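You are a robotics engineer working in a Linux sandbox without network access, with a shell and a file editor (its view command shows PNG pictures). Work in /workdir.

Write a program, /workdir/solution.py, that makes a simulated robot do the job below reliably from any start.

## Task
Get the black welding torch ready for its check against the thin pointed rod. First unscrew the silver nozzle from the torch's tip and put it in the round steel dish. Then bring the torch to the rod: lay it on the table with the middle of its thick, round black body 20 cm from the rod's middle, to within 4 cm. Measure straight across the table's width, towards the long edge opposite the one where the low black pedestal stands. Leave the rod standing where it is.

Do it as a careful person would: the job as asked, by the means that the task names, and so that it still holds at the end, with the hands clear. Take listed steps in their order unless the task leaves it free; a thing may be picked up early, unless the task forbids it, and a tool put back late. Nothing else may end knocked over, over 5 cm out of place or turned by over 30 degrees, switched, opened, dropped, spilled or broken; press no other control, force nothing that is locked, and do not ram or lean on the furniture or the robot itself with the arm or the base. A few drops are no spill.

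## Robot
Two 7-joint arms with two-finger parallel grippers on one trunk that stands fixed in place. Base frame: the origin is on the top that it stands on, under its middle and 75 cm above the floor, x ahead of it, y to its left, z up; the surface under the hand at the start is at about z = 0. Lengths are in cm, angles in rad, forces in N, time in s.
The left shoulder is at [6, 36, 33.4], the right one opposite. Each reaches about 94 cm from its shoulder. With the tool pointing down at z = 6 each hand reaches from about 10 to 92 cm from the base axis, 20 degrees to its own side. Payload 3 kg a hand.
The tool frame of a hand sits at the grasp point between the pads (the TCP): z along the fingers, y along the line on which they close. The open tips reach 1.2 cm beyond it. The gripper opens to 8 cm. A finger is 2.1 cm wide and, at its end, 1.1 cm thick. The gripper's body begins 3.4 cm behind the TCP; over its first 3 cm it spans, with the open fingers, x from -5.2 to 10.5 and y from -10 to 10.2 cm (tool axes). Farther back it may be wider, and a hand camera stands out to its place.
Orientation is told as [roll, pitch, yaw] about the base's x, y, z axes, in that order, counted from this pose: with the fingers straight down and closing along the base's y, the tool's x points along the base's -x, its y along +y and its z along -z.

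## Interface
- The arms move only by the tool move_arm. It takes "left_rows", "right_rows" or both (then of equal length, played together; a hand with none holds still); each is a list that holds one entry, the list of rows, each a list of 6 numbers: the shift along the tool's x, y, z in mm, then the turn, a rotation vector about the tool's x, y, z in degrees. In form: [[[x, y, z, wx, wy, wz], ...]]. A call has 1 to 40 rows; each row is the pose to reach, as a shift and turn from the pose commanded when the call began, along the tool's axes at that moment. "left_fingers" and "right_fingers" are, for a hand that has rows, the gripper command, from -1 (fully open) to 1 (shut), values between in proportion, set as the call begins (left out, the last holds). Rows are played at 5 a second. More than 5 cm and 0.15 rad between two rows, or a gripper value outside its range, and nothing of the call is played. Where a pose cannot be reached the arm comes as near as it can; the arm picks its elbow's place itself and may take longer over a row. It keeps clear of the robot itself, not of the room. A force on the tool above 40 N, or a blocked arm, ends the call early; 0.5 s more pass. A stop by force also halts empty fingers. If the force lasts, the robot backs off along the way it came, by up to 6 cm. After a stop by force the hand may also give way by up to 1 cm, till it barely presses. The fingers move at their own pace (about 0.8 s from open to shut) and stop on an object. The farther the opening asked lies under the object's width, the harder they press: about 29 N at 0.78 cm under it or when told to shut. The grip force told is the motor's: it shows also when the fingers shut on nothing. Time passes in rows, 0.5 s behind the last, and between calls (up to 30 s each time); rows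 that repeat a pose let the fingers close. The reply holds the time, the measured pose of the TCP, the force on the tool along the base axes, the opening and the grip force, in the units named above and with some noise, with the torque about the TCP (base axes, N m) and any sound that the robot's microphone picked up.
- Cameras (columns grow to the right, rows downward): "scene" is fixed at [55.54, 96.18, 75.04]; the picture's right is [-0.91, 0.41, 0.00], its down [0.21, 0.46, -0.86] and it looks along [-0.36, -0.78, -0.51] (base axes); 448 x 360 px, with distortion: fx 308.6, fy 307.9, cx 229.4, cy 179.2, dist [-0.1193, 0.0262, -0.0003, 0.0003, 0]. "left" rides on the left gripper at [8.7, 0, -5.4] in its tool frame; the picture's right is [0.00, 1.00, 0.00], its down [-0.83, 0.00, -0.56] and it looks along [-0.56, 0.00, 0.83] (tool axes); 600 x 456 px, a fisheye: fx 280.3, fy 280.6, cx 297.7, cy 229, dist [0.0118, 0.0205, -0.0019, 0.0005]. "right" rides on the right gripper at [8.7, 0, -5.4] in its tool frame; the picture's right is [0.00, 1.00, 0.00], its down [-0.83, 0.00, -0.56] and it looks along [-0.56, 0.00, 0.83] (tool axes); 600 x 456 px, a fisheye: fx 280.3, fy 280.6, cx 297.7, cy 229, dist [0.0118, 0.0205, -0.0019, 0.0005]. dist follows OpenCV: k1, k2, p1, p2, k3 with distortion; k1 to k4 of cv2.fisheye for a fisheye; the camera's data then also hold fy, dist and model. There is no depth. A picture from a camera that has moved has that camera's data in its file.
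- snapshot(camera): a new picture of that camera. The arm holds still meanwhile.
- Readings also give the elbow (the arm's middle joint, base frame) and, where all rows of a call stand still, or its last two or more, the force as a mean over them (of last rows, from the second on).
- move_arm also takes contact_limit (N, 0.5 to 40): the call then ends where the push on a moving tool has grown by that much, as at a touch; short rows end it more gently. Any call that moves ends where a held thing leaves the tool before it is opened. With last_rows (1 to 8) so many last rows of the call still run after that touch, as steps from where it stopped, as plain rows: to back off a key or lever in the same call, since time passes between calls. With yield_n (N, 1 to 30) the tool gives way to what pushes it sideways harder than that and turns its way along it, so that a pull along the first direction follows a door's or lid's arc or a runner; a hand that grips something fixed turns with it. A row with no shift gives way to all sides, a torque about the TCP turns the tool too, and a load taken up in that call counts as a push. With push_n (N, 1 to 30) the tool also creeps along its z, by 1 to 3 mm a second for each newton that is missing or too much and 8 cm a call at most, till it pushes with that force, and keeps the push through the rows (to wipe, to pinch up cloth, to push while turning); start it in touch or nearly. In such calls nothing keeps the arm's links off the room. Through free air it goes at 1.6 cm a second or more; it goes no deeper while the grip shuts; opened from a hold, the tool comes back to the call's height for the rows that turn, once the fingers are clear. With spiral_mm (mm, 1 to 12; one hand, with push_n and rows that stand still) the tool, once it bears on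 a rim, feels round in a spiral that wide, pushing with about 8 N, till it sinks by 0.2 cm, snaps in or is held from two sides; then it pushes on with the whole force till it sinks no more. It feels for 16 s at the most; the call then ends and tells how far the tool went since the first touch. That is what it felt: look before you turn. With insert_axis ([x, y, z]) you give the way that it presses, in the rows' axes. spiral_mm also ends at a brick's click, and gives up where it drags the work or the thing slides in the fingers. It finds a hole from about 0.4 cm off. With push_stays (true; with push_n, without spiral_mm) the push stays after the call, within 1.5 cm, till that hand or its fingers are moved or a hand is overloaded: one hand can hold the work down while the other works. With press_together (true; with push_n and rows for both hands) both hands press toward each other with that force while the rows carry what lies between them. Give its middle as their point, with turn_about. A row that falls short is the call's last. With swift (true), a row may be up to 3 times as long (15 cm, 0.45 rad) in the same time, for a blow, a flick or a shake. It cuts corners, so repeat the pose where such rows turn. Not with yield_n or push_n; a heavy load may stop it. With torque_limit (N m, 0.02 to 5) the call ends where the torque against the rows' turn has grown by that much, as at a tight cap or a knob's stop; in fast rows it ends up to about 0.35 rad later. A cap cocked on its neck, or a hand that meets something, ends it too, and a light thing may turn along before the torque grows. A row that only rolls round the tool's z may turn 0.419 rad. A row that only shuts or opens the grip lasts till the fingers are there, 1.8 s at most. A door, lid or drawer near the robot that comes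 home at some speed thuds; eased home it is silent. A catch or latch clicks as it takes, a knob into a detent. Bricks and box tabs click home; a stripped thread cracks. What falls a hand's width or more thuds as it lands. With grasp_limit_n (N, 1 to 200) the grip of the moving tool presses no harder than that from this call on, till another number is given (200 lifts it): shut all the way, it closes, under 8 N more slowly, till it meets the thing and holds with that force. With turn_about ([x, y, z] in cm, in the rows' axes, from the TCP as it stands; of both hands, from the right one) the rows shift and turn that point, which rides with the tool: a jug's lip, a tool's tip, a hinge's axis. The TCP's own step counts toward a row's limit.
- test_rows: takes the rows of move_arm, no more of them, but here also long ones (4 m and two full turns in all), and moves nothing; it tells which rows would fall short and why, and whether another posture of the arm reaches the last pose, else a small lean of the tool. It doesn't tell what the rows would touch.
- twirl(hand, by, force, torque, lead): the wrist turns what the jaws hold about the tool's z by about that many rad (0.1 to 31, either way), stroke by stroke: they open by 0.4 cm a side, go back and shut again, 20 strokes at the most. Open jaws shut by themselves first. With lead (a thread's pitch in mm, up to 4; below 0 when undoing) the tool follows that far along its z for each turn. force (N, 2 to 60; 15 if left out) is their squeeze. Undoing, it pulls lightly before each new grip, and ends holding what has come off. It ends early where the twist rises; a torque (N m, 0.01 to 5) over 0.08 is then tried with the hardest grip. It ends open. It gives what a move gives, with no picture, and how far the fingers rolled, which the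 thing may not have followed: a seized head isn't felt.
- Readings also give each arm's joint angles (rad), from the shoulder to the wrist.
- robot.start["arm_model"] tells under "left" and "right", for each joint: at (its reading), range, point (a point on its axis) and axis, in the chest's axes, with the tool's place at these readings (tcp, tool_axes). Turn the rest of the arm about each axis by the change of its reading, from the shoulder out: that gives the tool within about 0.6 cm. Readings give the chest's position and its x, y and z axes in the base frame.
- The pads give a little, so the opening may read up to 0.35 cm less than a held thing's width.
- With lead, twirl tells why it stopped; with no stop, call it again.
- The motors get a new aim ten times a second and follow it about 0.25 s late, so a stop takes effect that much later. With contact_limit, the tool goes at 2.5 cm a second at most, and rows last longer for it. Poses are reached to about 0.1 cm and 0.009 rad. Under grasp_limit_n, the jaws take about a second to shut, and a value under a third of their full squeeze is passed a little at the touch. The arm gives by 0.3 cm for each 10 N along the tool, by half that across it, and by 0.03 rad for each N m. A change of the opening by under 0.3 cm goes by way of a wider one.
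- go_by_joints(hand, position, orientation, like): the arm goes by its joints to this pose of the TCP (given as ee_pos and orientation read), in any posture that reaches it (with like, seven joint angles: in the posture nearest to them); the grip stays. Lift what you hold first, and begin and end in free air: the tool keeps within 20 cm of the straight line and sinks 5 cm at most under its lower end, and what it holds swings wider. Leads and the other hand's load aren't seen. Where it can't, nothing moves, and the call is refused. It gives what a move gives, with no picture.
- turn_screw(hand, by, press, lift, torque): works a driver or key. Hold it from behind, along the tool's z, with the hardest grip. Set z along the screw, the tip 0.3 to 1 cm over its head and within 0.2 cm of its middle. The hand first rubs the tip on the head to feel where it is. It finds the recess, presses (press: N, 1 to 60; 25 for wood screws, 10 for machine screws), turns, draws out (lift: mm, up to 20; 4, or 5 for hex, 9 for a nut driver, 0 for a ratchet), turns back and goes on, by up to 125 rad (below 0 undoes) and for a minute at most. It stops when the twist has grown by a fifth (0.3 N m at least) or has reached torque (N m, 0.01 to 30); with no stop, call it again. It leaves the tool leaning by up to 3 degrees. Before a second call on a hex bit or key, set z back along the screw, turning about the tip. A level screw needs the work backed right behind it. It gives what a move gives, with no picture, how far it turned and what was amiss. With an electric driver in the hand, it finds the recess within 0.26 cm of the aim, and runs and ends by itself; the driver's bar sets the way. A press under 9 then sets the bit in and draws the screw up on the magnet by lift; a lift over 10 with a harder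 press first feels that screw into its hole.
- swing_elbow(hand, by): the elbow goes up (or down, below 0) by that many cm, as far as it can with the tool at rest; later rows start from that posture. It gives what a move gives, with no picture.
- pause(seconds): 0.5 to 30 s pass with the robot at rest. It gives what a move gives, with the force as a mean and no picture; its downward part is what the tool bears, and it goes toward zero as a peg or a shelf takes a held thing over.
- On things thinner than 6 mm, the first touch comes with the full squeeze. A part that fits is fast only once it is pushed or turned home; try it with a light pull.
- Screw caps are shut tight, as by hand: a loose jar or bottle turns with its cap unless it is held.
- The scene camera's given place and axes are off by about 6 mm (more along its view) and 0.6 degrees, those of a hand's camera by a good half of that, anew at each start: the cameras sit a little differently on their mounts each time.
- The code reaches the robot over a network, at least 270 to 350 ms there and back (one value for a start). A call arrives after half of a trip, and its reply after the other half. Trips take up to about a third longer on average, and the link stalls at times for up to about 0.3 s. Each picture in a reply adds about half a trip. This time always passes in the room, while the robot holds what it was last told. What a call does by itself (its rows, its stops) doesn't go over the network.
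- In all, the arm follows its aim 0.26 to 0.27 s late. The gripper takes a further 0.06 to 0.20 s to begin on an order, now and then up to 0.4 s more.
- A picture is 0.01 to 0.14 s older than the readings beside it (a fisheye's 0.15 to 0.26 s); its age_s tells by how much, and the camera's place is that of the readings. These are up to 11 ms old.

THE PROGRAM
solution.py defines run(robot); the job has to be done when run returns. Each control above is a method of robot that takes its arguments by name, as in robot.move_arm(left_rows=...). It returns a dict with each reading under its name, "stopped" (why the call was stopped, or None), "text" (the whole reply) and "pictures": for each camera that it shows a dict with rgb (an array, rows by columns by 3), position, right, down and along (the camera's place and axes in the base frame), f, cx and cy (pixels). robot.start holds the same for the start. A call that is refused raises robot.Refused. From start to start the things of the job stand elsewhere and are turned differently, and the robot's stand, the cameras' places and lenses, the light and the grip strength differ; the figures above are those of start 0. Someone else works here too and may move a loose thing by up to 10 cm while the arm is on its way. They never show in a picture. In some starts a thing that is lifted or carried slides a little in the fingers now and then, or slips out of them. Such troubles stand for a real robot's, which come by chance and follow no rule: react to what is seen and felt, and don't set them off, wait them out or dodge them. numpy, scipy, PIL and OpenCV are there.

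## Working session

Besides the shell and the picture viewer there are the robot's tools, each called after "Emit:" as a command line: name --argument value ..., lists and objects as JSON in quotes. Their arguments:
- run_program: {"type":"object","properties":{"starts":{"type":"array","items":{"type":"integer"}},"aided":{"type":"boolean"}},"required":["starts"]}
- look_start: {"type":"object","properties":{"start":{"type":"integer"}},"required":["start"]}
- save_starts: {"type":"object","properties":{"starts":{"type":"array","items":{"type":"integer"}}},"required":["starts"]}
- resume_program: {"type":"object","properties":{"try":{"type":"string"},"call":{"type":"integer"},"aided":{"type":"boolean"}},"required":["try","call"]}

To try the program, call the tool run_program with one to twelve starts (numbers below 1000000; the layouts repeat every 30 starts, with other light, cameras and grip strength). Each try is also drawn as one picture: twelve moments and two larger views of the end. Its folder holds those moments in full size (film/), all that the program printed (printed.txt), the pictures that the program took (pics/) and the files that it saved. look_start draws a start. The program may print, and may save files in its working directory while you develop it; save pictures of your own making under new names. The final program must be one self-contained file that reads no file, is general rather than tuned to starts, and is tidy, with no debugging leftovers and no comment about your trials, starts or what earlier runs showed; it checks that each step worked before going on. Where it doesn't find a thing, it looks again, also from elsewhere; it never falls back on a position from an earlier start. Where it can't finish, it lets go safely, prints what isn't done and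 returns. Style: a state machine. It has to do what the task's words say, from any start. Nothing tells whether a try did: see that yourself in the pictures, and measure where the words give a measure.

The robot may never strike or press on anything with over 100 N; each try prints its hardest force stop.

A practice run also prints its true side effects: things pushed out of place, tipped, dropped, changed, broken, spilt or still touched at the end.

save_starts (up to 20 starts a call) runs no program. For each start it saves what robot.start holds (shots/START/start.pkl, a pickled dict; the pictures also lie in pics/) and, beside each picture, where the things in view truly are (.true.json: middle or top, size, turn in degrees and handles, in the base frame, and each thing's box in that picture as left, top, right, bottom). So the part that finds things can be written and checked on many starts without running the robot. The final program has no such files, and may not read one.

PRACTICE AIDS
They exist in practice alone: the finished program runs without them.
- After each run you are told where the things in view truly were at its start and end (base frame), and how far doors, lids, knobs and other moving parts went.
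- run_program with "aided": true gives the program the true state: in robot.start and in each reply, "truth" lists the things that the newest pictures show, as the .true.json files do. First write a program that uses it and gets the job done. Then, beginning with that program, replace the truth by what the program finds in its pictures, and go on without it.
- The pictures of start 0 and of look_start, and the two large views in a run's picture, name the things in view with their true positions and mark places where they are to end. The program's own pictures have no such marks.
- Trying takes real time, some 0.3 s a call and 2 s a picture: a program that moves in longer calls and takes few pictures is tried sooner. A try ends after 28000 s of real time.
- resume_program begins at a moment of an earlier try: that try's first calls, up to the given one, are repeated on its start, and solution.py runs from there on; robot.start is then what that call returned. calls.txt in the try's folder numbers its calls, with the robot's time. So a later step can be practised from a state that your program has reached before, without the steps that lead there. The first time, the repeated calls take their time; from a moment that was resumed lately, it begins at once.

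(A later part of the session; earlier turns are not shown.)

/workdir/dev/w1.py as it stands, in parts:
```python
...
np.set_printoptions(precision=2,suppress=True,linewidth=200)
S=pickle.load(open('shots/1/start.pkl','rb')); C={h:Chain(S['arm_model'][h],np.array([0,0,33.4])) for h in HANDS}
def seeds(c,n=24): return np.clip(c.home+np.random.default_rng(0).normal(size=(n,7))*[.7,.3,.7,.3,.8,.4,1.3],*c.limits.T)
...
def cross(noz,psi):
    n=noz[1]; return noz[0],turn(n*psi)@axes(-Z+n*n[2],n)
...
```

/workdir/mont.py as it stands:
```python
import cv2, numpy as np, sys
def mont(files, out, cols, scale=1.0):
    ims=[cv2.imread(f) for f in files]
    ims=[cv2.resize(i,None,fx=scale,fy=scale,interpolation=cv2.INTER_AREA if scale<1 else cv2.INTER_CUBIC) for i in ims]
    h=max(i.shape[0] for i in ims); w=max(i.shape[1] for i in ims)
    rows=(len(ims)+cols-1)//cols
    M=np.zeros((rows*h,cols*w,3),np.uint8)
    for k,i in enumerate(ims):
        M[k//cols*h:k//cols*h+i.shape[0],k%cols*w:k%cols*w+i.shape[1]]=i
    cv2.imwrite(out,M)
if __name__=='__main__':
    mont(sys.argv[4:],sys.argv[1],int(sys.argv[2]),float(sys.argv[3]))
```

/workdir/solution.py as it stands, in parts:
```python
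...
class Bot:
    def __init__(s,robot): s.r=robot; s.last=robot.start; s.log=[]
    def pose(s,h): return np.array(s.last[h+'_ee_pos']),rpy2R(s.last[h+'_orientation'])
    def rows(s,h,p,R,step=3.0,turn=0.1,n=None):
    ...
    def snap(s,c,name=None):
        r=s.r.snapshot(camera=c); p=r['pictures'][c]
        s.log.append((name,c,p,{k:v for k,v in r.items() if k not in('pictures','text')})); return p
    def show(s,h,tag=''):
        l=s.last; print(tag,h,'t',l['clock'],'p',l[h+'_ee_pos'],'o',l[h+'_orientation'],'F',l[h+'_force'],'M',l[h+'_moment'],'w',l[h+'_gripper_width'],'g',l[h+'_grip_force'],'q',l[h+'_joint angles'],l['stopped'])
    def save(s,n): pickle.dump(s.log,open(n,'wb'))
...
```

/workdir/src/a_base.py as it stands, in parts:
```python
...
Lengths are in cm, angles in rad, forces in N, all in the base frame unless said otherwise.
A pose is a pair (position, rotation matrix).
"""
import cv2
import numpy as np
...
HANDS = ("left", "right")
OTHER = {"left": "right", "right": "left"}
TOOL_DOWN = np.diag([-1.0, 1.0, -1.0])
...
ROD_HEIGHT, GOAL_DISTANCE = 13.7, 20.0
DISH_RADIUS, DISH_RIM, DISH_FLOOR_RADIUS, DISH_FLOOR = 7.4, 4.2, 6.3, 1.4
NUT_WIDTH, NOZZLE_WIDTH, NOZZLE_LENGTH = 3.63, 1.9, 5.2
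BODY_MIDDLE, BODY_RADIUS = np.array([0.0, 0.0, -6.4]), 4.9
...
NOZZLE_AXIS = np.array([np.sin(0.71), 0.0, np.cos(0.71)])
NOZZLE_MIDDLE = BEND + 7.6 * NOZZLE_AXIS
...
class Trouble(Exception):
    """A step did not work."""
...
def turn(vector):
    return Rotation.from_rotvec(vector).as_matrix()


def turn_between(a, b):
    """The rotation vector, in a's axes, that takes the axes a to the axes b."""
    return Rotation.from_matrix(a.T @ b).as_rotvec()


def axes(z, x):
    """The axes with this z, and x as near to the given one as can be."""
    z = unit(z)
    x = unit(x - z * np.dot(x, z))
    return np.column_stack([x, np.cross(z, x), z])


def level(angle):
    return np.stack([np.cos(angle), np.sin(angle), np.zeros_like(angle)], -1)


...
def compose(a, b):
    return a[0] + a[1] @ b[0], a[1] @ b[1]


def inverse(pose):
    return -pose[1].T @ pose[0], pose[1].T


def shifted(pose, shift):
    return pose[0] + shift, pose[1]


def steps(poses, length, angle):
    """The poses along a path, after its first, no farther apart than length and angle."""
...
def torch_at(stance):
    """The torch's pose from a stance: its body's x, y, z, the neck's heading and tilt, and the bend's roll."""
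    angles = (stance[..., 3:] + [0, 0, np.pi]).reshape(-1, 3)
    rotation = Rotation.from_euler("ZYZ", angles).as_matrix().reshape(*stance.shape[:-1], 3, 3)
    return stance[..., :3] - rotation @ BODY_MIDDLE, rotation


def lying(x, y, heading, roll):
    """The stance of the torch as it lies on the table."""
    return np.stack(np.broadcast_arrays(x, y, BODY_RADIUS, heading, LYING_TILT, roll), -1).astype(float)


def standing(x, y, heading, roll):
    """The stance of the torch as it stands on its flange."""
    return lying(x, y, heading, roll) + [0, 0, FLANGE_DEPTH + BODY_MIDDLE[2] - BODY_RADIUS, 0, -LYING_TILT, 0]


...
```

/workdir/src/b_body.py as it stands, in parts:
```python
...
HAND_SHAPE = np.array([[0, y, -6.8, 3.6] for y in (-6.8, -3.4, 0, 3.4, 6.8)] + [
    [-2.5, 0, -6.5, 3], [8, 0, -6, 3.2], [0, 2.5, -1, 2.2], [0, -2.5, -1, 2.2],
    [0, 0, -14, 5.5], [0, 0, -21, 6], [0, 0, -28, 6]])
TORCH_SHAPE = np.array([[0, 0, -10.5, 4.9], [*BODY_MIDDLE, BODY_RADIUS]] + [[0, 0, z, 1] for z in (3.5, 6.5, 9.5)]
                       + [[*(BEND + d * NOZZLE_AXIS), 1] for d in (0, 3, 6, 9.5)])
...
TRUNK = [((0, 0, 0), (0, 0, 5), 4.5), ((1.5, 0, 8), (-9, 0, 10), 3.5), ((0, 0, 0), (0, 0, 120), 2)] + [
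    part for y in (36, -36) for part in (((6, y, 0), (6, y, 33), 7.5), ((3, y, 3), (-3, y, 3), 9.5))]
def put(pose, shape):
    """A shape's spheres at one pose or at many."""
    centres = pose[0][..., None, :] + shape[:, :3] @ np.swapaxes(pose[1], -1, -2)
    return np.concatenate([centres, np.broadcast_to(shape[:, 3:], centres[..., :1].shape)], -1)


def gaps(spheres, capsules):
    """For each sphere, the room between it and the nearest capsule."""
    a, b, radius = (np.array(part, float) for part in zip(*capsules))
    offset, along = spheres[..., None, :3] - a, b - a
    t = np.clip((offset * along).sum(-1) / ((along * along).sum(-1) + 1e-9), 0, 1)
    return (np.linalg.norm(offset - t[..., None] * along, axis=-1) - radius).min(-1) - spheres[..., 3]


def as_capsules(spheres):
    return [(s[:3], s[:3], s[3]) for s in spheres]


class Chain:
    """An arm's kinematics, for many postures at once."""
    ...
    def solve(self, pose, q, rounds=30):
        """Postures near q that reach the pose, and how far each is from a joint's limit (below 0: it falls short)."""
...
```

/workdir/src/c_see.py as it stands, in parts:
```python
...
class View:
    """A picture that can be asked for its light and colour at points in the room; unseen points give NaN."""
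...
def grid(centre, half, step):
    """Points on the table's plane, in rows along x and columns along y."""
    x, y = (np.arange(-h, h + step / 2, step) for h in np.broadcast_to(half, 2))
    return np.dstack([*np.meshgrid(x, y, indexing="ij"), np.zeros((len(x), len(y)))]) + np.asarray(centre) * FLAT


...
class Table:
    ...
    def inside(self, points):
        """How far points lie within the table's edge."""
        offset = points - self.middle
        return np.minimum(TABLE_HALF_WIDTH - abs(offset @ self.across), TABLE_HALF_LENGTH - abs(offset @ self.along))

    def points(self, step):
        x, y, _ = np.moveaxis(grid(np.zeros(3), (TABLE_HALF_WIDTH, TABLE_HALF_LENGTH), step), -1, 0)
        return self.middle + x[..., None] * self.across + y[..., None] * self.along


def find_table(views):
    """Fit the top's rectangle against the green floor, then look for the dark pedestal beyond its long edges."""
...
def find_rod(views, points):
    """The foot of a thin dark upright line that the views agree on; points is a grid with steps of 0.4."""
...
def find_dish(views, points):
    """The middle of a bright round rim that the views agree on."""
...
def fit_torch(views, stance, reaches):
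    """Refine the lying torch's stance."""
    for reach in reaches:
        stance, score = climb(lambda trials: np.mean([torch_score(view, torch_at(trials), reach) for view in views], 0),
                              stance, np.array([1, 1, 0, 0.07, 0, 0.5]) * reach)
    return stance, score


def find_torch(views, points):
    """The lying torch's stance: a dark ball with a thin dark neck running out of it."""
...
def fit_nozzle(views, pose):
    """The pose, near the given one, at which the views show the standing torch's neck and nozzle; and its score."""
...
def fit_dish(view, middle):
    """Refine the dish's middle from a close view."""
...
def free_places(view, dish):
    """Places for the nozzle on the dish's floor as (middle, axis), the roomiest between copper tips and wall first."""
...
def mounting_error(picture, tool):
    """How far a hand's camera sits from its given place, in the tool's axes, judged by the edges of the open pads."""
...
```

```bash
cd /workdir; cat > src/d_move.py <<'E'


# ---------------------------------------------------------------- moving

class Arms:
    """The two arms with their cameras and latest readings."""

    def __init__(self, robot):
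        self.robot, self.readings, self.rng = robot, robot.start, np.random.default_rng(0)
        self.chains, self.mounts, self.mounting_errors = {}, {}, {}
        for hand in HANDS:
            picture, tool = robot.start["pictures"][hand], self.pose(hand)
            self.chains[hand] = Chain(robot.start["arm_model"][hand], robot.start["chest position"])
            self.mounts[hand] = compose(inverse(tool), (picture["position"], axes(picture["along"], picture["right"])))
            self.mounting_errors[hand] = mounting_error(picture, tool)

    def read(self, hand, name):
        return np.array(self.readings[f"{hand}_{name}"], float)

    def pose(self, hand):
        return self.read(hand, "ee_pos"), Rotation.from_euler("xyz", self.read(hand, "orientation")).as_matrix() @ TOOL_DOWN

    def shape(self, hand):
        return self.chains[hand].shape(self.read(hand, "joint angles")[None])[0]

    def holds(self, hand, width):
        return abs(self.read(hand, "gripper_width") - width) < 0.45 and self.read(hand, "grip_force") > 5

    def look(self, camera, masked=HANDS):
        """A new view, blind where the masked arms are."""
        picture = self.robot.snapshot(camera=camera)["pictures"][camera]
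        if camera in HANDS:
            picture = dict(picture, position=picture["position"] + self.pose(camera)[1] @ self.mounting_errors[camera])
        return View(picture, [sphere for hand in masked for sphere in self.shape(hand) if sphere[3] > 2.5])

    def aim(self, hand, eye, target, down):
        """The hand's pose at which its camera looks from eye at target, with the picture's lower edge towards down."""
        along = np.subtract(target, eye)
        return compose((np.array(eye, float), axes(along, np.cross(down, along))), inverse(self.mounts[hand]))

    def play(self, hand, rows, opening=None, **options):
        """Play rows of shifts (cm) and turns (rad) in the tool's axes; tells why they were stopped, if so."""
        if opening is not None:
            options[f"{hand}_fingers"] = 1 - opening / 4
        self.readings = self.robot.move_arm(**{f"{hand}_rows": in_robot_units(rows)}, **options)
        return self.readings["stopped"]

    def grip(self, hand, opening):
        self.play(hand, np.zeros((2, 6)), opening)

    def rows(self, hand, poses):
        position, rotation = self.pose(hand)
        return [[*(p - position) @ rotation, *turn_between(rotation, r)] for p, r in poses]

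    def can_follow(self, hand, path):
        poses = steps([self.pose(hand), *path], 100, 1.0)
        reply = self.robot.test_rows(**{f"{hand}_rows": in_robot_units(self.rows(hand, poses))})
        DBG('test', reply["text"][:200])
        return "every row is in reach" in reply["text"]

    def probe(self, hand, path, length=2.5, angle=0.12, **options):
        """Move along a path; tells why it was stopped, if so."""
        poses = steps([self.pose(hand), *path], length, angle)
        for first in range(0, len(poses), 40):
            stopped = self.play(hand, self.rows(hand, poses[first:first + 40]), **options)
            if stopped:
                return stopped
        miss = np.array(self.rows(hand, poses[-1:])[0])
        if np.linalg.norm(miss[:3]) > 2 or np.linalg.norm(miss[3:]) > 0.1:
            raise Trouble(f"the {hand} arm fell short of its way")
        return None

    def move(self, hand, path, **options):
        """Move along a path that should be free."""
        stopped = self.probe(hand, path, **options)
        if stopped:
            raise Trouble(f"the {hand} arm was stopped: {stopped}")

    def bear_down(self, hand, push):
        """Go up or down until the table pushes this hard on the hand."""
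        for _ in range(8):
            missing = push - self.read(hand, "force")[2]
            if abs(missing) < 1.5:
                return
            shift = -Z * np.clip(0.025 * missing, -0.3, 0.3) @ self.pose(hand)[1]
            self.play(hand, [[*shift, 0, 0, 0]] * 3)
        raise Trouble(f"the {hand} hand's load does not come to rest on the table")

    def reach(self, hand, paths, obstacles, passed=()):
        """Go by the joints to the start of the path that the arm can follow best, and tell its index.

        Earlier paths are preferred. What is passed is avoided on the way to the start only.
        """
        chain, now, tries = self.chains[hand], self.read(hand, "joint angles"), 16
        obstacles = [*obstacles, *TRUNK, *as_capsules(self.shape(OTHER[hand]))]
        seeds = np.vstack([now, chain.home + self.rng.normal(size=(tries - 1, 7)) * [0.6, 0.3, 0.6, 0.3, 0.7, 0.4, 1.3]])
        stations = [[np.repeat(part, tries, 0) for part in zip(*poses)] for poses in zip(*paths)]
        first, margin = chain.solve(stations[0], np.tile(seeds, (len(paths), 1)), 50)
        room = np.min([chain.room(now + t * (first - now), [*obstacles, *passed]) for t in np.linspace(0.1, 1, 10)], 0)
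        q = first
        for station in stations[1:]:
            q, slack = chain.solve(station, q, 14)
            margin, room = np.minimum(margin, slack), np.minimum(room, chain.room(q, obstacles))
        index = np.arange(len(q)) // tries
        score = np.minimum(margin, 0.5) + np.minimum(room, 5) / 10 - 0.06 * np.linalg.norm(first - now, axis=1) - 0.03 * index
        for best in [k for k in np.argsort(-score) if margin[k] > 0.03 and room[k] > 0][:6]:
            position, rotation = paths[index[best]][0]
            orientation = Rotation.from_matrix(rotation @ TOOL_DOWN).as_euler("xyz")
            DBG('reach', hand, int(index[best]), 'margin %.2f room %.1f' % (margin[best], room[best]), first[best])
            try:
                self.readings = self.robot.go_by_joints(hand=hand, position=position.tolist(),
                                                        orientation=orientation.tolist(), like=first[best].tolist())
            except self.robot.Refused:
                continue
            if self.readings["stopped"]:
                raise Trouble(f"the {hand} arm was stopped: {self.readings['stopped']}")
            return index[best]
        DBG('no way', np.sort(margin)[-3:], np.sort(room)[-3:], np.sort(np.minimum(margin * 10, room))[-3:])
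        raise Trouble(f"the {hand} arm finds no free way")


def in_robot_units(rows):
    return [(np.array(rows) * np.repeat([10, 180 / np.pi], 3)).tolist()]


def holding(stance):
    """The pose of the hand that holds the torch by its nut in this stance."""
    origin, rotation = torch_at(stance * [1, 1, 1, 1, 1, 0])
    return origin, rotation @ HOLD


def crosswise(nozzle, angle, back=0.0):
    """The pose of a hand that lies across the nozzle, turned about it by angle from above and drawn back."""
    middle, axis = nozzle
    rotation = turn(axis * angle) @ axes(axis * axis[2] - Z, axis)
    return middle - back * rotation[:, 2], rotation


def carry_paths(arms, start, ends, costs, table, things):
    """Ways, the best first, to carry the torch in the right hand from a stance to just above one of the ends.

    Each rises, passes one stance chosen at random, and is rated by its room, its reach and its height and length.
    """
    count, rng, chain = 4000, arms.rng, arms.chains["right"]
    chosen = rng.integers(len(ends), size=count)
    ends, starts = ends[chosen], np.tile(start, (count, 1))
    ends[:, 3] = start[3] + (ends[:, 3] - start[3] + np.pi) % (2 * np.pi) - np.pi
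    ends[:, 3] -= 2 * np.pi * np.sign(ends[:, 3] - start[3]) * (rng.random(count) < 0.2)
    height = np.where(rng.random(count) < 0.7, LOW_CARRY, HIGH_CARRY)
    lifted, above = starts.copy(), ends.copy()
    lifted[:, 2] = above[:, 2] = height
    via = lifted + (above - lifted) * rng.uniform(0.3, 0.9, (count, 6))
    via += rng.normal(size=(count, 6)) * [14, 14, 0, 0.5, 0, 0] * rng.random((count, 1))
    legs = ((starts, lifted, 3), (lifted, via, 12), (via, above, 12), (above, ends, 3))
    ways = np.stack([a + (b - a) * (k + 1) / n for a, b, n in legs for k in range(n)], 1)
    room, fixed = np.full(count, np.inf), [*TRUNK, *as_capsules(arms.shape("left"))]
    for stances in ways.transpose(1, 0, 2)[1:]:
        spheres = np.hstack([put(torch_at(stances), TORCH_SHAPE), put(holding(stances), HAND_SHAPE)])
        room = np.min([room, gaps(spheres, fixed).min(1) + 0.5, gaps(spheres, things).min(1) - 1.5,
                       table.inside(stances[:, :3]) - BODY_RADIUS], 0)
    room = np.minimum(room, table.inside(put(torch_at(ends), TORCH_SHAPE)[..., :3]).min(1))
    length = np.linalg.norm(np.diff(ways) * 0 if False else np.diff(ways, axis=1) * [1, 1, 1, 12, 12, 0], axis=2).sum(1)
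    score = np.minimum(room, 4) - costs[chosen] - 0.02 * length
    short_list = np.argsort(-np.where(room > 0, score, -np.inf))[:min(600, (room > 0).sum())]
    q, margin = np.tile(arms.read("right", "joint angles"), (len(short_list), 1)), np.inf
    for stances in ways[short_list].transpose(1, 0, 2):
        q, slack = chain.solve(holding(stances), q, 8)
        margin = np.minimum(margin, slack)
    for k in np.argsort(-score[short_list] - 10 * np.minimum(margin, 0.3)):
        if margin[k] > 0.02:
            DBG('carry', ways[short_list[k], -1], 'via', via[short_list[k]], 'room %.1f margin %.2f' % (room[short_list[k]], margin[k]), len(short_list))
            yield ways[short_list[k]]
E
sed -i 's/np.diff(ways) \* 0 if False else //' src/d_move.py
cat >> src/b_body.py <<'E'

    def room(self, q, capsules):
        """The room between the capsules and the forearm with its hand, for each posture."""
        return gaps(self.shape(q)[:, 6:], capsules).min(1)
E
cat > src/e_job.py <<'E'


# ---------------------------------------------------------------- the job

HOLD = turn(Y * 1.01) @ TOOL_DOWN
LOW_CARRY, HIGH_CARRY = 10.5, 24.0
WORK_SPOT, WORK_HEADING = np.array([52.0, -17.0, 0.0]), 1.5
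STROKE = np.radians(60)
# Where the left camera goes and looks for a survey; the right one mirrors it. One pair of lookouts for each try.
LOOKOUTS = [(((30, 20, 46), (48, 14, 0)), ((52, 26, 52), (54, 22, 0))),
            (((36, 16, 50), (16, 8, 0)), ((56, 24, 46), (38, 12, 0))),
            (((34, 34, 44), (40, 30, 0)), ((58, 18, 54), (44, 16, 0)))]


class Job:
    """The job as a state machine: each state is a method that returns the next one."""

    def __init__(self, robot):
        self.arms = Arms(robot)
        self.table = self.rod = self.dish = self.torch = None
        self.nozzle = self.stroke_start = None
        self.nozzle_is = "on the torch"

    def run(self):
        state = self.survey
        while state:
            state = state()

    # ------------------------------------------------------------ helpers

    def things(self):
        """Capsules round the rod and the dish, as far as they are known."""
        rod = [] if self.rod is None else [(self.rod, self.rod + Z * ROD_HEIGHT, 2.0)]
        return rod + ([] if self.dish is None else [(self.dish + p, self.dish + p, 4.0) for p in
                                                    level(np.arange(8) * np.pi / 4) * (DISH_RADIUS - 3) + Z])

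    def torch_shape(self):
        return [] if self.torch is None else as_capsules(put(torch_at(self.torch), TORCH_SHAPE))

    def look_from(self, hand, eye, target):
        """A view by the hand's camera from eye, turned as the arm can best."""
        paths = [[self.arms.aim(hand, eye, target, level(angle))] for angle in (0.0, 0.0, 0.8, -0.8, 1.6, -1.6, np.pi)]
        self.arms.reach(hand, paths, self.things() + self.torch_shape())
        return self.arms.look(hand)

    def overview(self, hands, lookouts):
        views = [self.look_from(hand, *np.multiply(lookout, [1, 1 if hand == "left" else -1, 1]))
                 for lookout in lookouts for hand in hands]
        return views + [self.arms.look("scene")]

    def carry(self, ends, costs):
        """Carry the torch to one of these stances, and lower it until it touches the table."""
        arms = self.arms
        ways = carry_paths(arms, self.torch, ends, costs, self.table, self.things())
        way = next((way for way in islice(ways, 25) if arms.can_follow("right", [holding(s) for s in way])), None)
        if way is None:
            raise Trouble("there is no free way for the torch")
        arms.move("right", [holding(way[0] + (way[0] - self.torch) * 0)], length=0.6)
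        DBG('lifted', arms.read("right", "force"), arms.read("right", "moment") @ arms.pose("right")[1], arms.read("right", "gripper_width"))
        arms.move("right", [holding(stance) for stance in way[1:-3]], length=2.0, angle=0.1)
        self.torch = way[-1]
        arms.move("right", [shifted(holding(self.torch), 2.5 * Z)], length=1.5)
        DBG('carried', arms.read("right", "force"), arms.read("right", "moment") @ arms.pose("right")[1], arms.read("right", "gripper_width"))
        arms.probe("right", [shifted(holding(self.torch), -1.5 * Z)], length=0.3, contact_limit=7)
        DBG('touched', arms.pose("right")[0] - holding(self.torch)[0], arms.read("right", "force"))

    def feel_nozzle(self, angle, cocking=0.0):
        """Shut the left hand on the nozzle at this angle about it."""
        arms = self.arms
        middle, rotation = crosswise(self.nozzle, angle)
        arms.grip("left", 4.2)
        arms.move("left", [(middle, rotation @ turn(Z * cocking))], angle=0.14)
        arms.grip("left", 0)
        if not arms.holds("left", NOZZLE_WIDTH):
            raise Trouble("the left hand does not feel the nozzle")
        if not cocking:
            self.centre_on_nozzle()

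    def centre_on_nozzle(self):
        """The nozzle lies to the side to which it pulls the shut hand."""
        sideways = self.arms.pose("left")[1][:, 1]
        pull = self.arms.read("left", "force") @ sideways
        DBG('  pull %.1f' % pull, self.arms.read("left", "moment") @ self.arms.pose("left")[1], self.arms.read("left", "gripper_width"))
        self.nozzle = self.nozzle[0] + sideways * np.clip(pull / 22, -0.4, 0.4), self.nozzle[1]

    def stroke(self, rows, cocking=0.0, **options):
        """Take the nozzle and turn it open by one stroke; tells why that was stopped, if so."""
        self.feel_nozzle(self.stroke_start, cocking)
        axis = self.nozzle[1] @ self.arms.pose("left")[1]
        return self.arms.play("left", [[0, 0, 0, *axis * STROKE * (k + 1) / rows] for k in range(rows)], **options)

    # ------------------------------------------------------------ states

    def survey(self):
        """Find the table, the rod, the dish and the torch."""
        for lookouts in LOOKOUTS:
            views = self.overview(HANDS, lookouts)
            self.table = self.table or find_table(views)
            if self.table:
                self.rod = find_rod(views, self.table.points(0.4))
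                self.dish = find_dish(views, self.table.points(0.7))
                self.torch = find_torch(views, self.table.points(0.7))
                if not any(thing is None for thing in (self.rod, self.dish, self.torch)):
                    return self.take_torch
        raise Trouble("the things of the job are not all to be seen")

    def take_torch(self):
        """Take the lying torch by its nut with the right hand."""
        arms = self.arms
        arms.grip("right", 8)
        grasp = holding(self.torch)
        arms.reach("right", [[shifted(grasp, Z * 20), shifted(grasp, Z * 10), grasp]], self.things(), self.torch_shape())
        views = [arms.look("right", masked=["right"])]
        self.torch, score = fit_torch(views, self.torch, (0.6, 0.3, 0.15))
        DBG('close', self.torch, score)
        arms.move("right", [shifted(holding(self.torch), Z * 9)])
        views.append(arms.look("right", masked=["right"]))
        self.torch, score = fit_torch(views, self.torch, (0.3, 0.15))
        DBG('closer', self.torch, score)
        arms.probe("right", [holding(self.torch)], length=0.5, opening=6.5, contact_limit=8)
        DBG('at nut', arms.pose("right")[0] - holding(self.torch)[0], arms.read("right", "force"))
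        arms.grip("right", 0)
        DBG('shut', arms.read("right", "force") @ arms.pose("right")[1], arms.read("right", "gripper_width"), arms.read("right", "grip_force"))
        if not arms.holds("right", NUT_WIDTH):
            raise Trouble("the right hand missed the torch's nut")
        return self.stand_torch if self.nozzle_is == "on the torch" else self.lay_torch

    def stand_torch(self):
        """Stand the torch on its flange between the arms, and hold it down."""
        spots = grid(WORK_SPOT, 10, 2).reshape(-1, 3)
        ends = standing(spots[:, 0], spots[:, 1], WORK_HEADING, self.torch[5])
        self.carry(ends, 0.3 * np.linalg.norm(spots - WORK_SPOT, axis=1))
        self.arms.bear_down("right", 5)
        return self.meet_nozzle

    def meet_nozzle(self):
        """Look at the nozzle from two sides with the left camera, and bring the left hand round it."""
        arms, torch = self.arms, torch_at(self.torch)
        nozzle = torch[0] + torch[1] @ NOZZLE_MIDDLE, torch[1] @ NOZZLE_AXIS
        starts = np.radians([-105, 45, -90, 30, -120, 60, -75, 15])
        paths = [[crosswise(nozzle, start, 20)] + [crosswise(nozzle, start + STROKE * t, back) for t, back in
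                                                   ((0, 10), (1, 10), (1, 0), (0.5, 0), (0, 0))] for start in starts]
        arms.grip("left", 8)
        index = arms.reach("left", paths, self.things(), self.torch_shape())
        self.stroke_start, views = starts[index], []
        for pose in paths[index][1:3]:
            arms.move("left", [pose])
            views.append(arms.look("left", masked=["left"]))
        torch, score = fit_nozzle(views, torch)
        self.nozzle = torch[0] + torch[1] @ NOZZLE_MIDDLE, torch[1] @ NOZZLE_AXIS
        DBG('nozzle', self.nozzle, 'prior', nozzle, score)
        arms.move("left", [crosswise(self.nozzle, self.stroke_start + STROKE, 4)])
        arms.move("left", [crosswise(self.nozzle, self.stroke_start + STROKE)], length=0.5, contact_limit=6)
        self.feel_nozzle(self.stroke_start + STROKE)
        return self.loosen

    def loosen(self):
        """Crack the nozzle's thread with quick strokes, the pads set askew to bite, until it turns lightly."""
        for cocking in (-0.15, -0.15, 0.15, -0.2, -0.1, 0.2, -0.15, -0.2, 0.12, -0.15):
            if not self.stroke(12, torque_limit=0.1):
                return self.unscrew
            self.stroke(3, cocking, swift=True)
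        raise Trouble("the nozzle does not come loose")

    def unscrew(self):
        """Turn the nozzle stroke by stroke until it follows a light pull, and draw it off."""
        arms = self.arms
        for count in range(24):
            self.stroke(8)
            self.centre_on_nozzle()
            if count >= 7 and not arms.play("left", [[0.2 * k, 0, 0, 0, 0, 0] for k in range(1, 11)], contact_limit=4):
                break
        else:
            raise Trouble("the nozzle does not come off")
        DBG('off after', count)
        self.nozzle_is = "in the hand"
        position, rotation = arms.pose("left")
        arms.move("left", [(position + rotation @ [6, 0, 0], rotation)], length=0.5, contact_limit=8)
        arms.move("left", [(position + rotation @ [6, 0, -10], rotation)])
        return self.place_nozzle

    def place_nozzle(self):
        """Lay the nozzle on the free part of the dish's floor."""
        arms = self.arms
        view = self.look_from("left", self.dish + Z * 32, self.dish)
        self.dish, score = fit_dish(view, find_dish([view], grid(self.dish, 14, 0.7)))
        DBG('dish', self.dish, score)
        poses = [(middle + Z * 3.4, axes(-Z, axis * side)) for middle, axis in free_places(view, self.dish)[:6] for side in (1, -1)]
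        rod = self.things()[:1]
        pose = poses[arms.reach("left", [[shifted(p, Z * 19), shifted(p, Z * 9), p] for p in poses], rod, self.torch_shape())]
        arms.look("left")
        arms.move("left", [shifted(pose, Z * 4)])
        arms.move("left", [pose], length=0.4, contact_limit=4)
        arms.grip("left", NOZZLE_WIDTH + 0.7)
        arms.move("left", [shifted(pose, Z * 4)], length=1)
        arms.move("left", [shifted(pose, Z * 19)], opening=8)
        arms.look("left")
        self.nozzle_is = "in the dish"
        return self.lay_torch

    def lay_torch(self):
        """Lay the torch down at its distance from the rod."""
        arms = self.arms
        self.rod = find_rod(self.overview(["left"], LOOKOUTS[0]), self.table.points(0.4))
        goal = self.rod + GOAL_DISTANCE * self.table.across
        offsets = np.vstack([np.zeros((4, 3)), level(np.arange(8) * np.pi / 4), 2 * level(np.arange(8) * np.pi / 4)])
        offsets, headings = np.repeat(offsets, 72, 0), np.tile(np.arange(72) * np.pi / 36, len(offsets))
        self.carry(lying(*(goal + offsets).T[:2], headings, self.torch[5]), 1.5 * np.linalg.norm(offsets, axis=1))
        arms.bear_down("right", -1)
        arms.grip("right", 6.5)
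        arms.move("right", [shifted(arms.pose("right"), Z * 20)])
        return self.check

    def check(self):
        """Measure where the torch lies."""
        views = [self.arms.look("right", masked=["right"])]
        self.torch, score = fit_torch(views, self.torch, (0.8, 0.4, 0.2))
        self.rod = find_rod(views + [self.arms.look("left"), self.arms.look("scene")], self.table.points(0.4))
        DBG('check', self.torch, score, self.rod, self.torch[:3] - self.rod - GOAL_DISTANCE * self.table.across)


def run(robot):
    Job(robot).run()
E
sed -i 's/^import cv2$/from itertools import islice\n\nimport cv2/' src/a_base.py
cat > dev/dbg.py <<'E'


# ---- development hooks
import pickle, time as _time, traceback
np.set_printoptions(precision=2, suppress=True, linewidth=200)
_S = {'views': [], 'truth': {}, 'arms': None, 'seen': {}}
def DBG(*a):
    print('   ', *[round(float(x), 2) if isinstance(x, (float, np.floating)) else x for x in a])
def _truth(r):
    for t in r.get('truth') or []:
        if t['name'] in ('welding torch', 'steel parts dish', 'thin pointed rod', 'gas nozzle'):
            c = np.array(t.get('centre', t.get('top'))); o = _S['truth'].get(t['name'])
            if o is None or np.linalg.norm(np.array(o.get('centre', o.get('top'))) - c) > 0.6:
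                print('      TRUE', t['name'], c, t.get('yaw'), t.get('tilt'))
                _S['truth'][t['name']] = t
class _Spy:
    def __init__(s, robot): s._r = robot; s.start = robot.start; s.Refused = robot.Refused; s.n = 0; _truth(robot.start)
    def __getattr__(s, name):
        def f(**kw):
            s.n += 1
            try: r = getattr(s._r, name)(**kw)
            except s._r.Refused as e:
                print('    REFUSED', s.n, name, str(e)[:200]); raise
            if r.get('stopped'): print('    stop', s.n, name, r['stopped'][:90])
            for l in r['text'].split('\n'):
                if 'sound' in l.lower() or 'hear' in l.lower(): print('    SOUND', s.n, l[:150])
            if name == 'snapshot':
                _truth(r); a = _S['arms']
                _S['views'].append(dict(n=s.n, state=_S.get('state'), camera=kw['camera'], picture=r['pictures'][kw['camera']], truth=r.get('truth'),
                                        readings={k: v for k, v in a.readings.items() if k not in ('pictures', 'text', 'truth', 'arm_model')}, errors=a.mounting_errors))
            return r
        return f
def _wrap(name):
    f = getattr(Job, name)
    def g(self, *a, **k):
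        _S['state'] = name; _S['arms'] = self.arms
        print('==', name, 'call', self.arms.robot.n, 't', self.arms.readings['clock'])
        try: return f(self, *a, **k)
        except Trouble as e:
            print('  TROUBLE', e); raise
    g.__name__ = name
    setattr(Job, name, g)
_src = [n for n in Job.__dict__ if callable(Job.__dict__[n])]
for _n in _src[_src.index('survey'):]: _wrap(_n)
_run = run
def run(robot):
    try: _run(_Spy(robot))
    except Exception: print(traceback.format_exc()[-1200:])
    pickle.dump(dict(views=_S['views'], arm_model=robot.start.get('arm_model')), open('log.pkl', 'wb'))
E
cat > build.py <<'E'
import sys,re,glob
s=''.join(open(f).read() for f in sorted(glob.glob('src/*.py')))
if 'final' in sys.argv: s=''.join(l for l in s.splitlines(True) if not l.strip().startswith('DBG('))
else: s+=open('dev/dbg.py').read()
for a in sys.argv[1:]:
    if a.endswith('.py'): s+='\n'+open(a).read()
open('solution.py','w').write(s); compile(s,'solution.py','exec'); print(len(s.splitlines()),'lines')
E
python3 build.py; python3 - <<'E'
exec(open('solution.py').read())
print(HOLD, holding(lying(50,-30,np.pi/2,1.4)))
E
```

```text
923 lines
[[-0.53  0.   -0.85]
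 [ 0.    1.    0.  ]
 [ 0.85  0.   -0.53]] (array([ 50.  , -23.71,   3.7 ]), array([[ 0.  ,  1.  , -0.  ],
       [ 0.73, -0.  , -0.68],
       [-0.68,  0.  , -0.73]]))
```

```bash
cd /workdir; sed -i 's/^HOLD = .*/HOLD = axes([-np.sin(1.01), 0, -np.cos(1.01)], -Z)/' src/e_job.py; sed -i 's/arms.move("right", \[holding(way\[0\] + (way\[0\] - self.torch) \* 0)\], length=0.6)/arms.move("right", [holding(way[0])], length=0.6)/' src/e_job.py; python3 build.py
```

```text
923 lines
```

Emit:
run_program --starts '[1]' --aided true

```text
start 1: the program ran to its end; ended at 207 s after 98 calls; force stops 0; side effects: torch is still touched; torch/cap is still touched; picture: runs/047_start1/film.png
truly, at the start (base frame, cm): welding torch middle [51.9, -21.4, 3.9], turned -19.0 degrees; gas nozzle middle [47.4, -5.9, 1.1], turned -19.0 degrees; steel parts dish middle [48.1, 40.1, 2.1], turned -72.0 degrees; welding table top top [30.0, 15.0, 0.0], turned -90.0 degrees; contact tip middle [50.6, 40.9, 1.7], turned 33.0 degrees; contact tip middle [49.0, 40.4, 1.7], turned 28.0 degrees; contact tip middle [47.3, 39.8, 1.7], turned 23.0 degrees; contact tip middle [45.7, 39.3, 1.7], turned 18.0 degrees
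truly, at the end (base frame, cm): welding torch middle [55.5, -17.8, 14.8], turned -14.0 degrees; gas nozzle middle [51.3, 40.1, 22.9], turned -95.0 degrees; steel parts dish middle [48.1, 40.1, 2.1], turned -72.0 degrees; welding table top top [30.0, 15.0, 0.0], turned -90.0 degrees; contact tip middle [50.6, 40.9, 1.7], turned 33.0 degrees; contact tip middle [49.0, 40.4, 1.7], turned 28.0 degrees; contact tip middle [47.3, 39.8, 1.7], turned 23.0 degrees; contact tip middle [45.7, 39.3, 1.7], turned 18.0 degrees; thin pointed rod middle [34.0, 7.8, 6.9], turned -78.0 degrees
   0.17] 1.9
      pull -0.2 [-0.01 -0.03 -0.  ] 1.86
      pull -0.8 [ 0.03 -0.04  0.16] 1.86
      pull -3.0 [0.01 0.08 0.14] 1.86
      pull 1.2 [-0.03 -0.02  0.08] 1.91
      pull 3.0 [-0.04  0.07 -0.09] 1.91
      pull -0.1 [-0.02 -0.1   0.29] 1.89
      pull -0.1 [0.02 0.1  0.08] 1.89
      pull 0.3 [0.04 0.   0.18] 1.88
      pull 3.2 [0.04 0.13 0.02] 1.88
      pull -0.9 [-0.   -0.01  0.15] 1.88
      pull -0.9 [0.02 0.08 0.06] 1.87
      pull -0.5 [0.02 0.01 0.29] 1.88
      pull 0.4 [-0.    0.09  0.12] 1.88
    stop 79 move_arm stopped in row 3 (left hand): the force on the tool changed by as much as was asked; the c
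      pull -0.2 [ 0.02 -0.    0.04] 1.88
      pull -1.1 [-0.01  0.03  0.05] 1.86
    stop 84 move_arm stopped in row 3 (left hand): the force on the tool changed by as much as was asked; the c
      pull -0.7 [ 0.01 -0.02  0.15] 1.89
      pull -1.7 [0.   0.08 0.04] 1.88
    stop 89 move_arm stopped in row 3 (left hand): the force on the tool changed by as much as was asked; the c
      pull 0.1 [ 0.03 -0.01  0.17] 1.88
      pull -0.2 [-0.   -0.05 -0.04] 1.88
    off after 10
== place_nozzle call 96 t 202.1
    reach left 0 margin 1.02 room 9.3 [ 0.52  0.28 -0.63  2.01  0.09  1.49 -0.17]
      TRUE gas nozzle [51.3 40.1 22.9] -95.0 60
    dish 0.54 0.51
    try: _run(_Spy(robot))
         ~~~~^^^^^^^^^^^^^
  File "solution.py", line 874, in run
    Job(robot).run()
    ~~~~~~~~~~~~~~^^
  File "solution.py", line 678, in run
    state = state()
  File "solution.py", line 912, in g
    try: return f(self, *a, **k)
                ~^^^^^^^^^^^^^^^
  File "solution.py", line 837, in place_nozzle
    self.dish, score = fit_dish(view, find_dish([view], grid(self.dish, 14, 0.7)))
                       ~~~~~~~~^^^^^^^^^^^^^^^^^^^^^^^^^^^^^^^^^^^^^^^^^^^^^^^^^^^
  File "solution.py", line 446, in fit_dish
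    middle, score = climb(lambda trials: -edge_votes(
                    ~~~~~^^^^^^^^^^^^^^^^^^^^^^^^^^^^
        view, "light", [(trials[:, None] + around * DISH_RADIUS + Z * DISH_RIM, around[None])], reach, 0.25).mean(1),
        ^^^^^^^^^^^^^^^^^^^^^^^^^^^^^^^^^^^^^^^^^^^^^^^^^^^^^^^^^^^^^^^^^^^^^^^^^^^^^^^^^^^^^^^^^^^^^^^^^^^^^^^^^^^^^
        middle, FLAT * reach)
        ^^^^^^^^^^^^^^^^^^^^^
  File "solution.py", line 110, in climb
    trials = best + np.vstack([np.zeros(len(best)), rng.normal(size=(250, len(best)))]) * np.multiply(step, scale)
                                        ~~~^^^^^^
TypeError: len() of unsized object
```

```bash
cd /workdir; head -60 runs/047_start1/printed.txt | cut -c1-200; ls runs/047_start1/pics/*.png; python3 mont.py v/a.png 3 0.66 $(ls runs/047_start1/pics/*.png | tail -6)
```

```text
      TRUE welding torch [ 51.9 -21.4   3.9] -19.0 92
      TRUE gas nozzle [47.4 -5.9  1.1] -19.0 92
      TRUE steel parts dish [48.1 40.1  2.1] -72.0 0
    mount [-0.26  0.26  0.4 ] 0.68
    mount [-0.4   0.29  0.42] 0.61
== survey call 0 t 0.0
    reach left 0 margin 0.61 room 16.5 [ 0.27 -0.54  0.1   2.43  0.25  1.43  0.28]
      TRUE thin pointed rod [34.   7.8  6.9] -78.0 0
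    reach right 0 margin 0.61 room 16.5 [ 0.27 -0.54  0.1   2.43  0.25  1.43  0.28]
    reach left 0 margin 1.15 room 17.4 [0.13 0.24 0.02 1.47 0.15 1.97 0.15]
    reach right 0 margin 1.15 room 17.4 [ 0.15  0.24 -0.01  1.47  0.15  1.97  0.14]
    table 0.72 1214.0 0.0
    rod 0.91 0.24
    dish 0.83 0.25
    torch [0.54, 0.23, 0.16]
== take_torch call 9 t 10.9
    reach right 0 margin 0.53 room 12.1 [ 0.3  -0.1   0.2   2.51 -0.9   1.02 -0.9 ]
    close [ 52.03 -30.67   4.9    1.97   1.76   1.44] 0.67
    closer [ 51.93 -30.6    4.9    1.97   1.76   1.47] 0.58
    at nut [-0.01  0.02  0.05] [-0.4  0.4  0.4]
    shut [-3.98  0.74 -3.02] 3.63 28.1
== stand_torch call 16 t 29.9
    carry [ 52.   -17.     6.65   1.5    0.     1.47] via [ 53.16 -23.8   10.5    1.62   0.73   1.47] room 7.5 margin 0.59 600
    test every row is in reach
    lifted [  0.5   0.6 -12.8] [-0.04 -0.63 -0.07] 3.63
    carried [  0.5   0.2 -12.7] [-0.02  0.04 -0.01] 3.63
    stop 21 move_arm stopped in row 11 (right hand): the force on the tool changed by as much as was asked; the
    touched [-0.08  0.03 -0.05] [ -0.7   0.3 -12.6]
== meet_nozzle call 23 t 55.6
    reach left 0 margin 0.52 room 5.3 [-0.02  0.79  0.31  1.57  1.42  1.66  1.53]
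      TRUE welding torch [ 55.4 -17.6  14.8] -13.0 42
      TRUE gas nozzle [ 57.  -18.   31.1] -13.0 42
    nozzle (array([ 56.85, -18.01,  30.96]), array([ 0.67, -0.15,  0.73])) prior (array([ 56.88, -17.87,  31.31]), array([ 0.64, -0.11,  0.76])) 0.78
      pull -2.4 [-0.06  0.05  0.25] 1.85
== loosen call 34 t 74.2
      pull 1.5 [-0.01 -0.02  0.11] 1.86
    stop 38 move_arm stopped in row 2 (left hand): the torque grew by the amount asked; the commanded pose is n
      pull -1.8 [-0.02 -0.04  0.33] 1.89
== unscrew call 46 t 96.2
      pull -0.3 [-0.02  0.02  0.18] 1.89
      pull 0.2 [ 0.03  0.02 -0.07] 1.89
      pull -0.8 [-0.    0.    0.17] 1.9
      pull -0.2 [-0.01 -0.03 -0.  ] 1.86
      pull -0.8 [ 0.03 -0.04  0.16] 1.86
      pull -3.0 [0.01 0.08 0.14] 1.86
      pull 1.2 [-0.03 -0.02  0.08] 1.91
      pull 3.0 [-0.04  0.07 -0.09] 1.91
      pull -0.1 [-0.02 -0.1   0.29] 1.89
      pull -0.1 [0.02 0.1  0.08] 1.89
      pull 0.3 [0.04 0.   0.18] 1.88
      pull 3.2 [0.04 0.13 0.02] 1.88
      pull -0.9 [-0.   -0.01  0.15] 1.88
      pull -0.9 [0.02 0.08 0.06] 1.87
      pull -0.5 [0.02 0.01 0.29] 1.88
      pull 0.4 [-0.    0.09  0.12] 1.88
    stop 79 move_arm stopped in row 3 (left hand): the force on the tool changed by as much as was asked; the c
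      pull -0.2 [ 0.02 -0.    0.04] 1.88
      pull -1.1 [-0.01  0.03  0.05] 1.86
    stop 84 move_arm stopped in row 3 (left hand): the force on the tool changed by as much as was asked; the c
      pull -0.7 [ 0.01 -0.02  0.15] 1.89
runs/047_start1/pics/000_left.png
runs/047_start1/pics/000_right.png
runs/047_start1/pics/000_scene.png
runs/047_start1/pics/002_left.png
runs/047_start1/pics/004_right.png
runs/047_start1/pics/007_left.png
runs/047_start1/pics/009_right.png
runs/047_start1/pics/010_scene.png
runs/047_start1/pics/014_right.png
runs/047_start1/pics/017_right.png
runs/047_start1/pics/035_left.png
runs/047_start1/pics/037_left.png
runs/047_start1/pics/124_left.png
```

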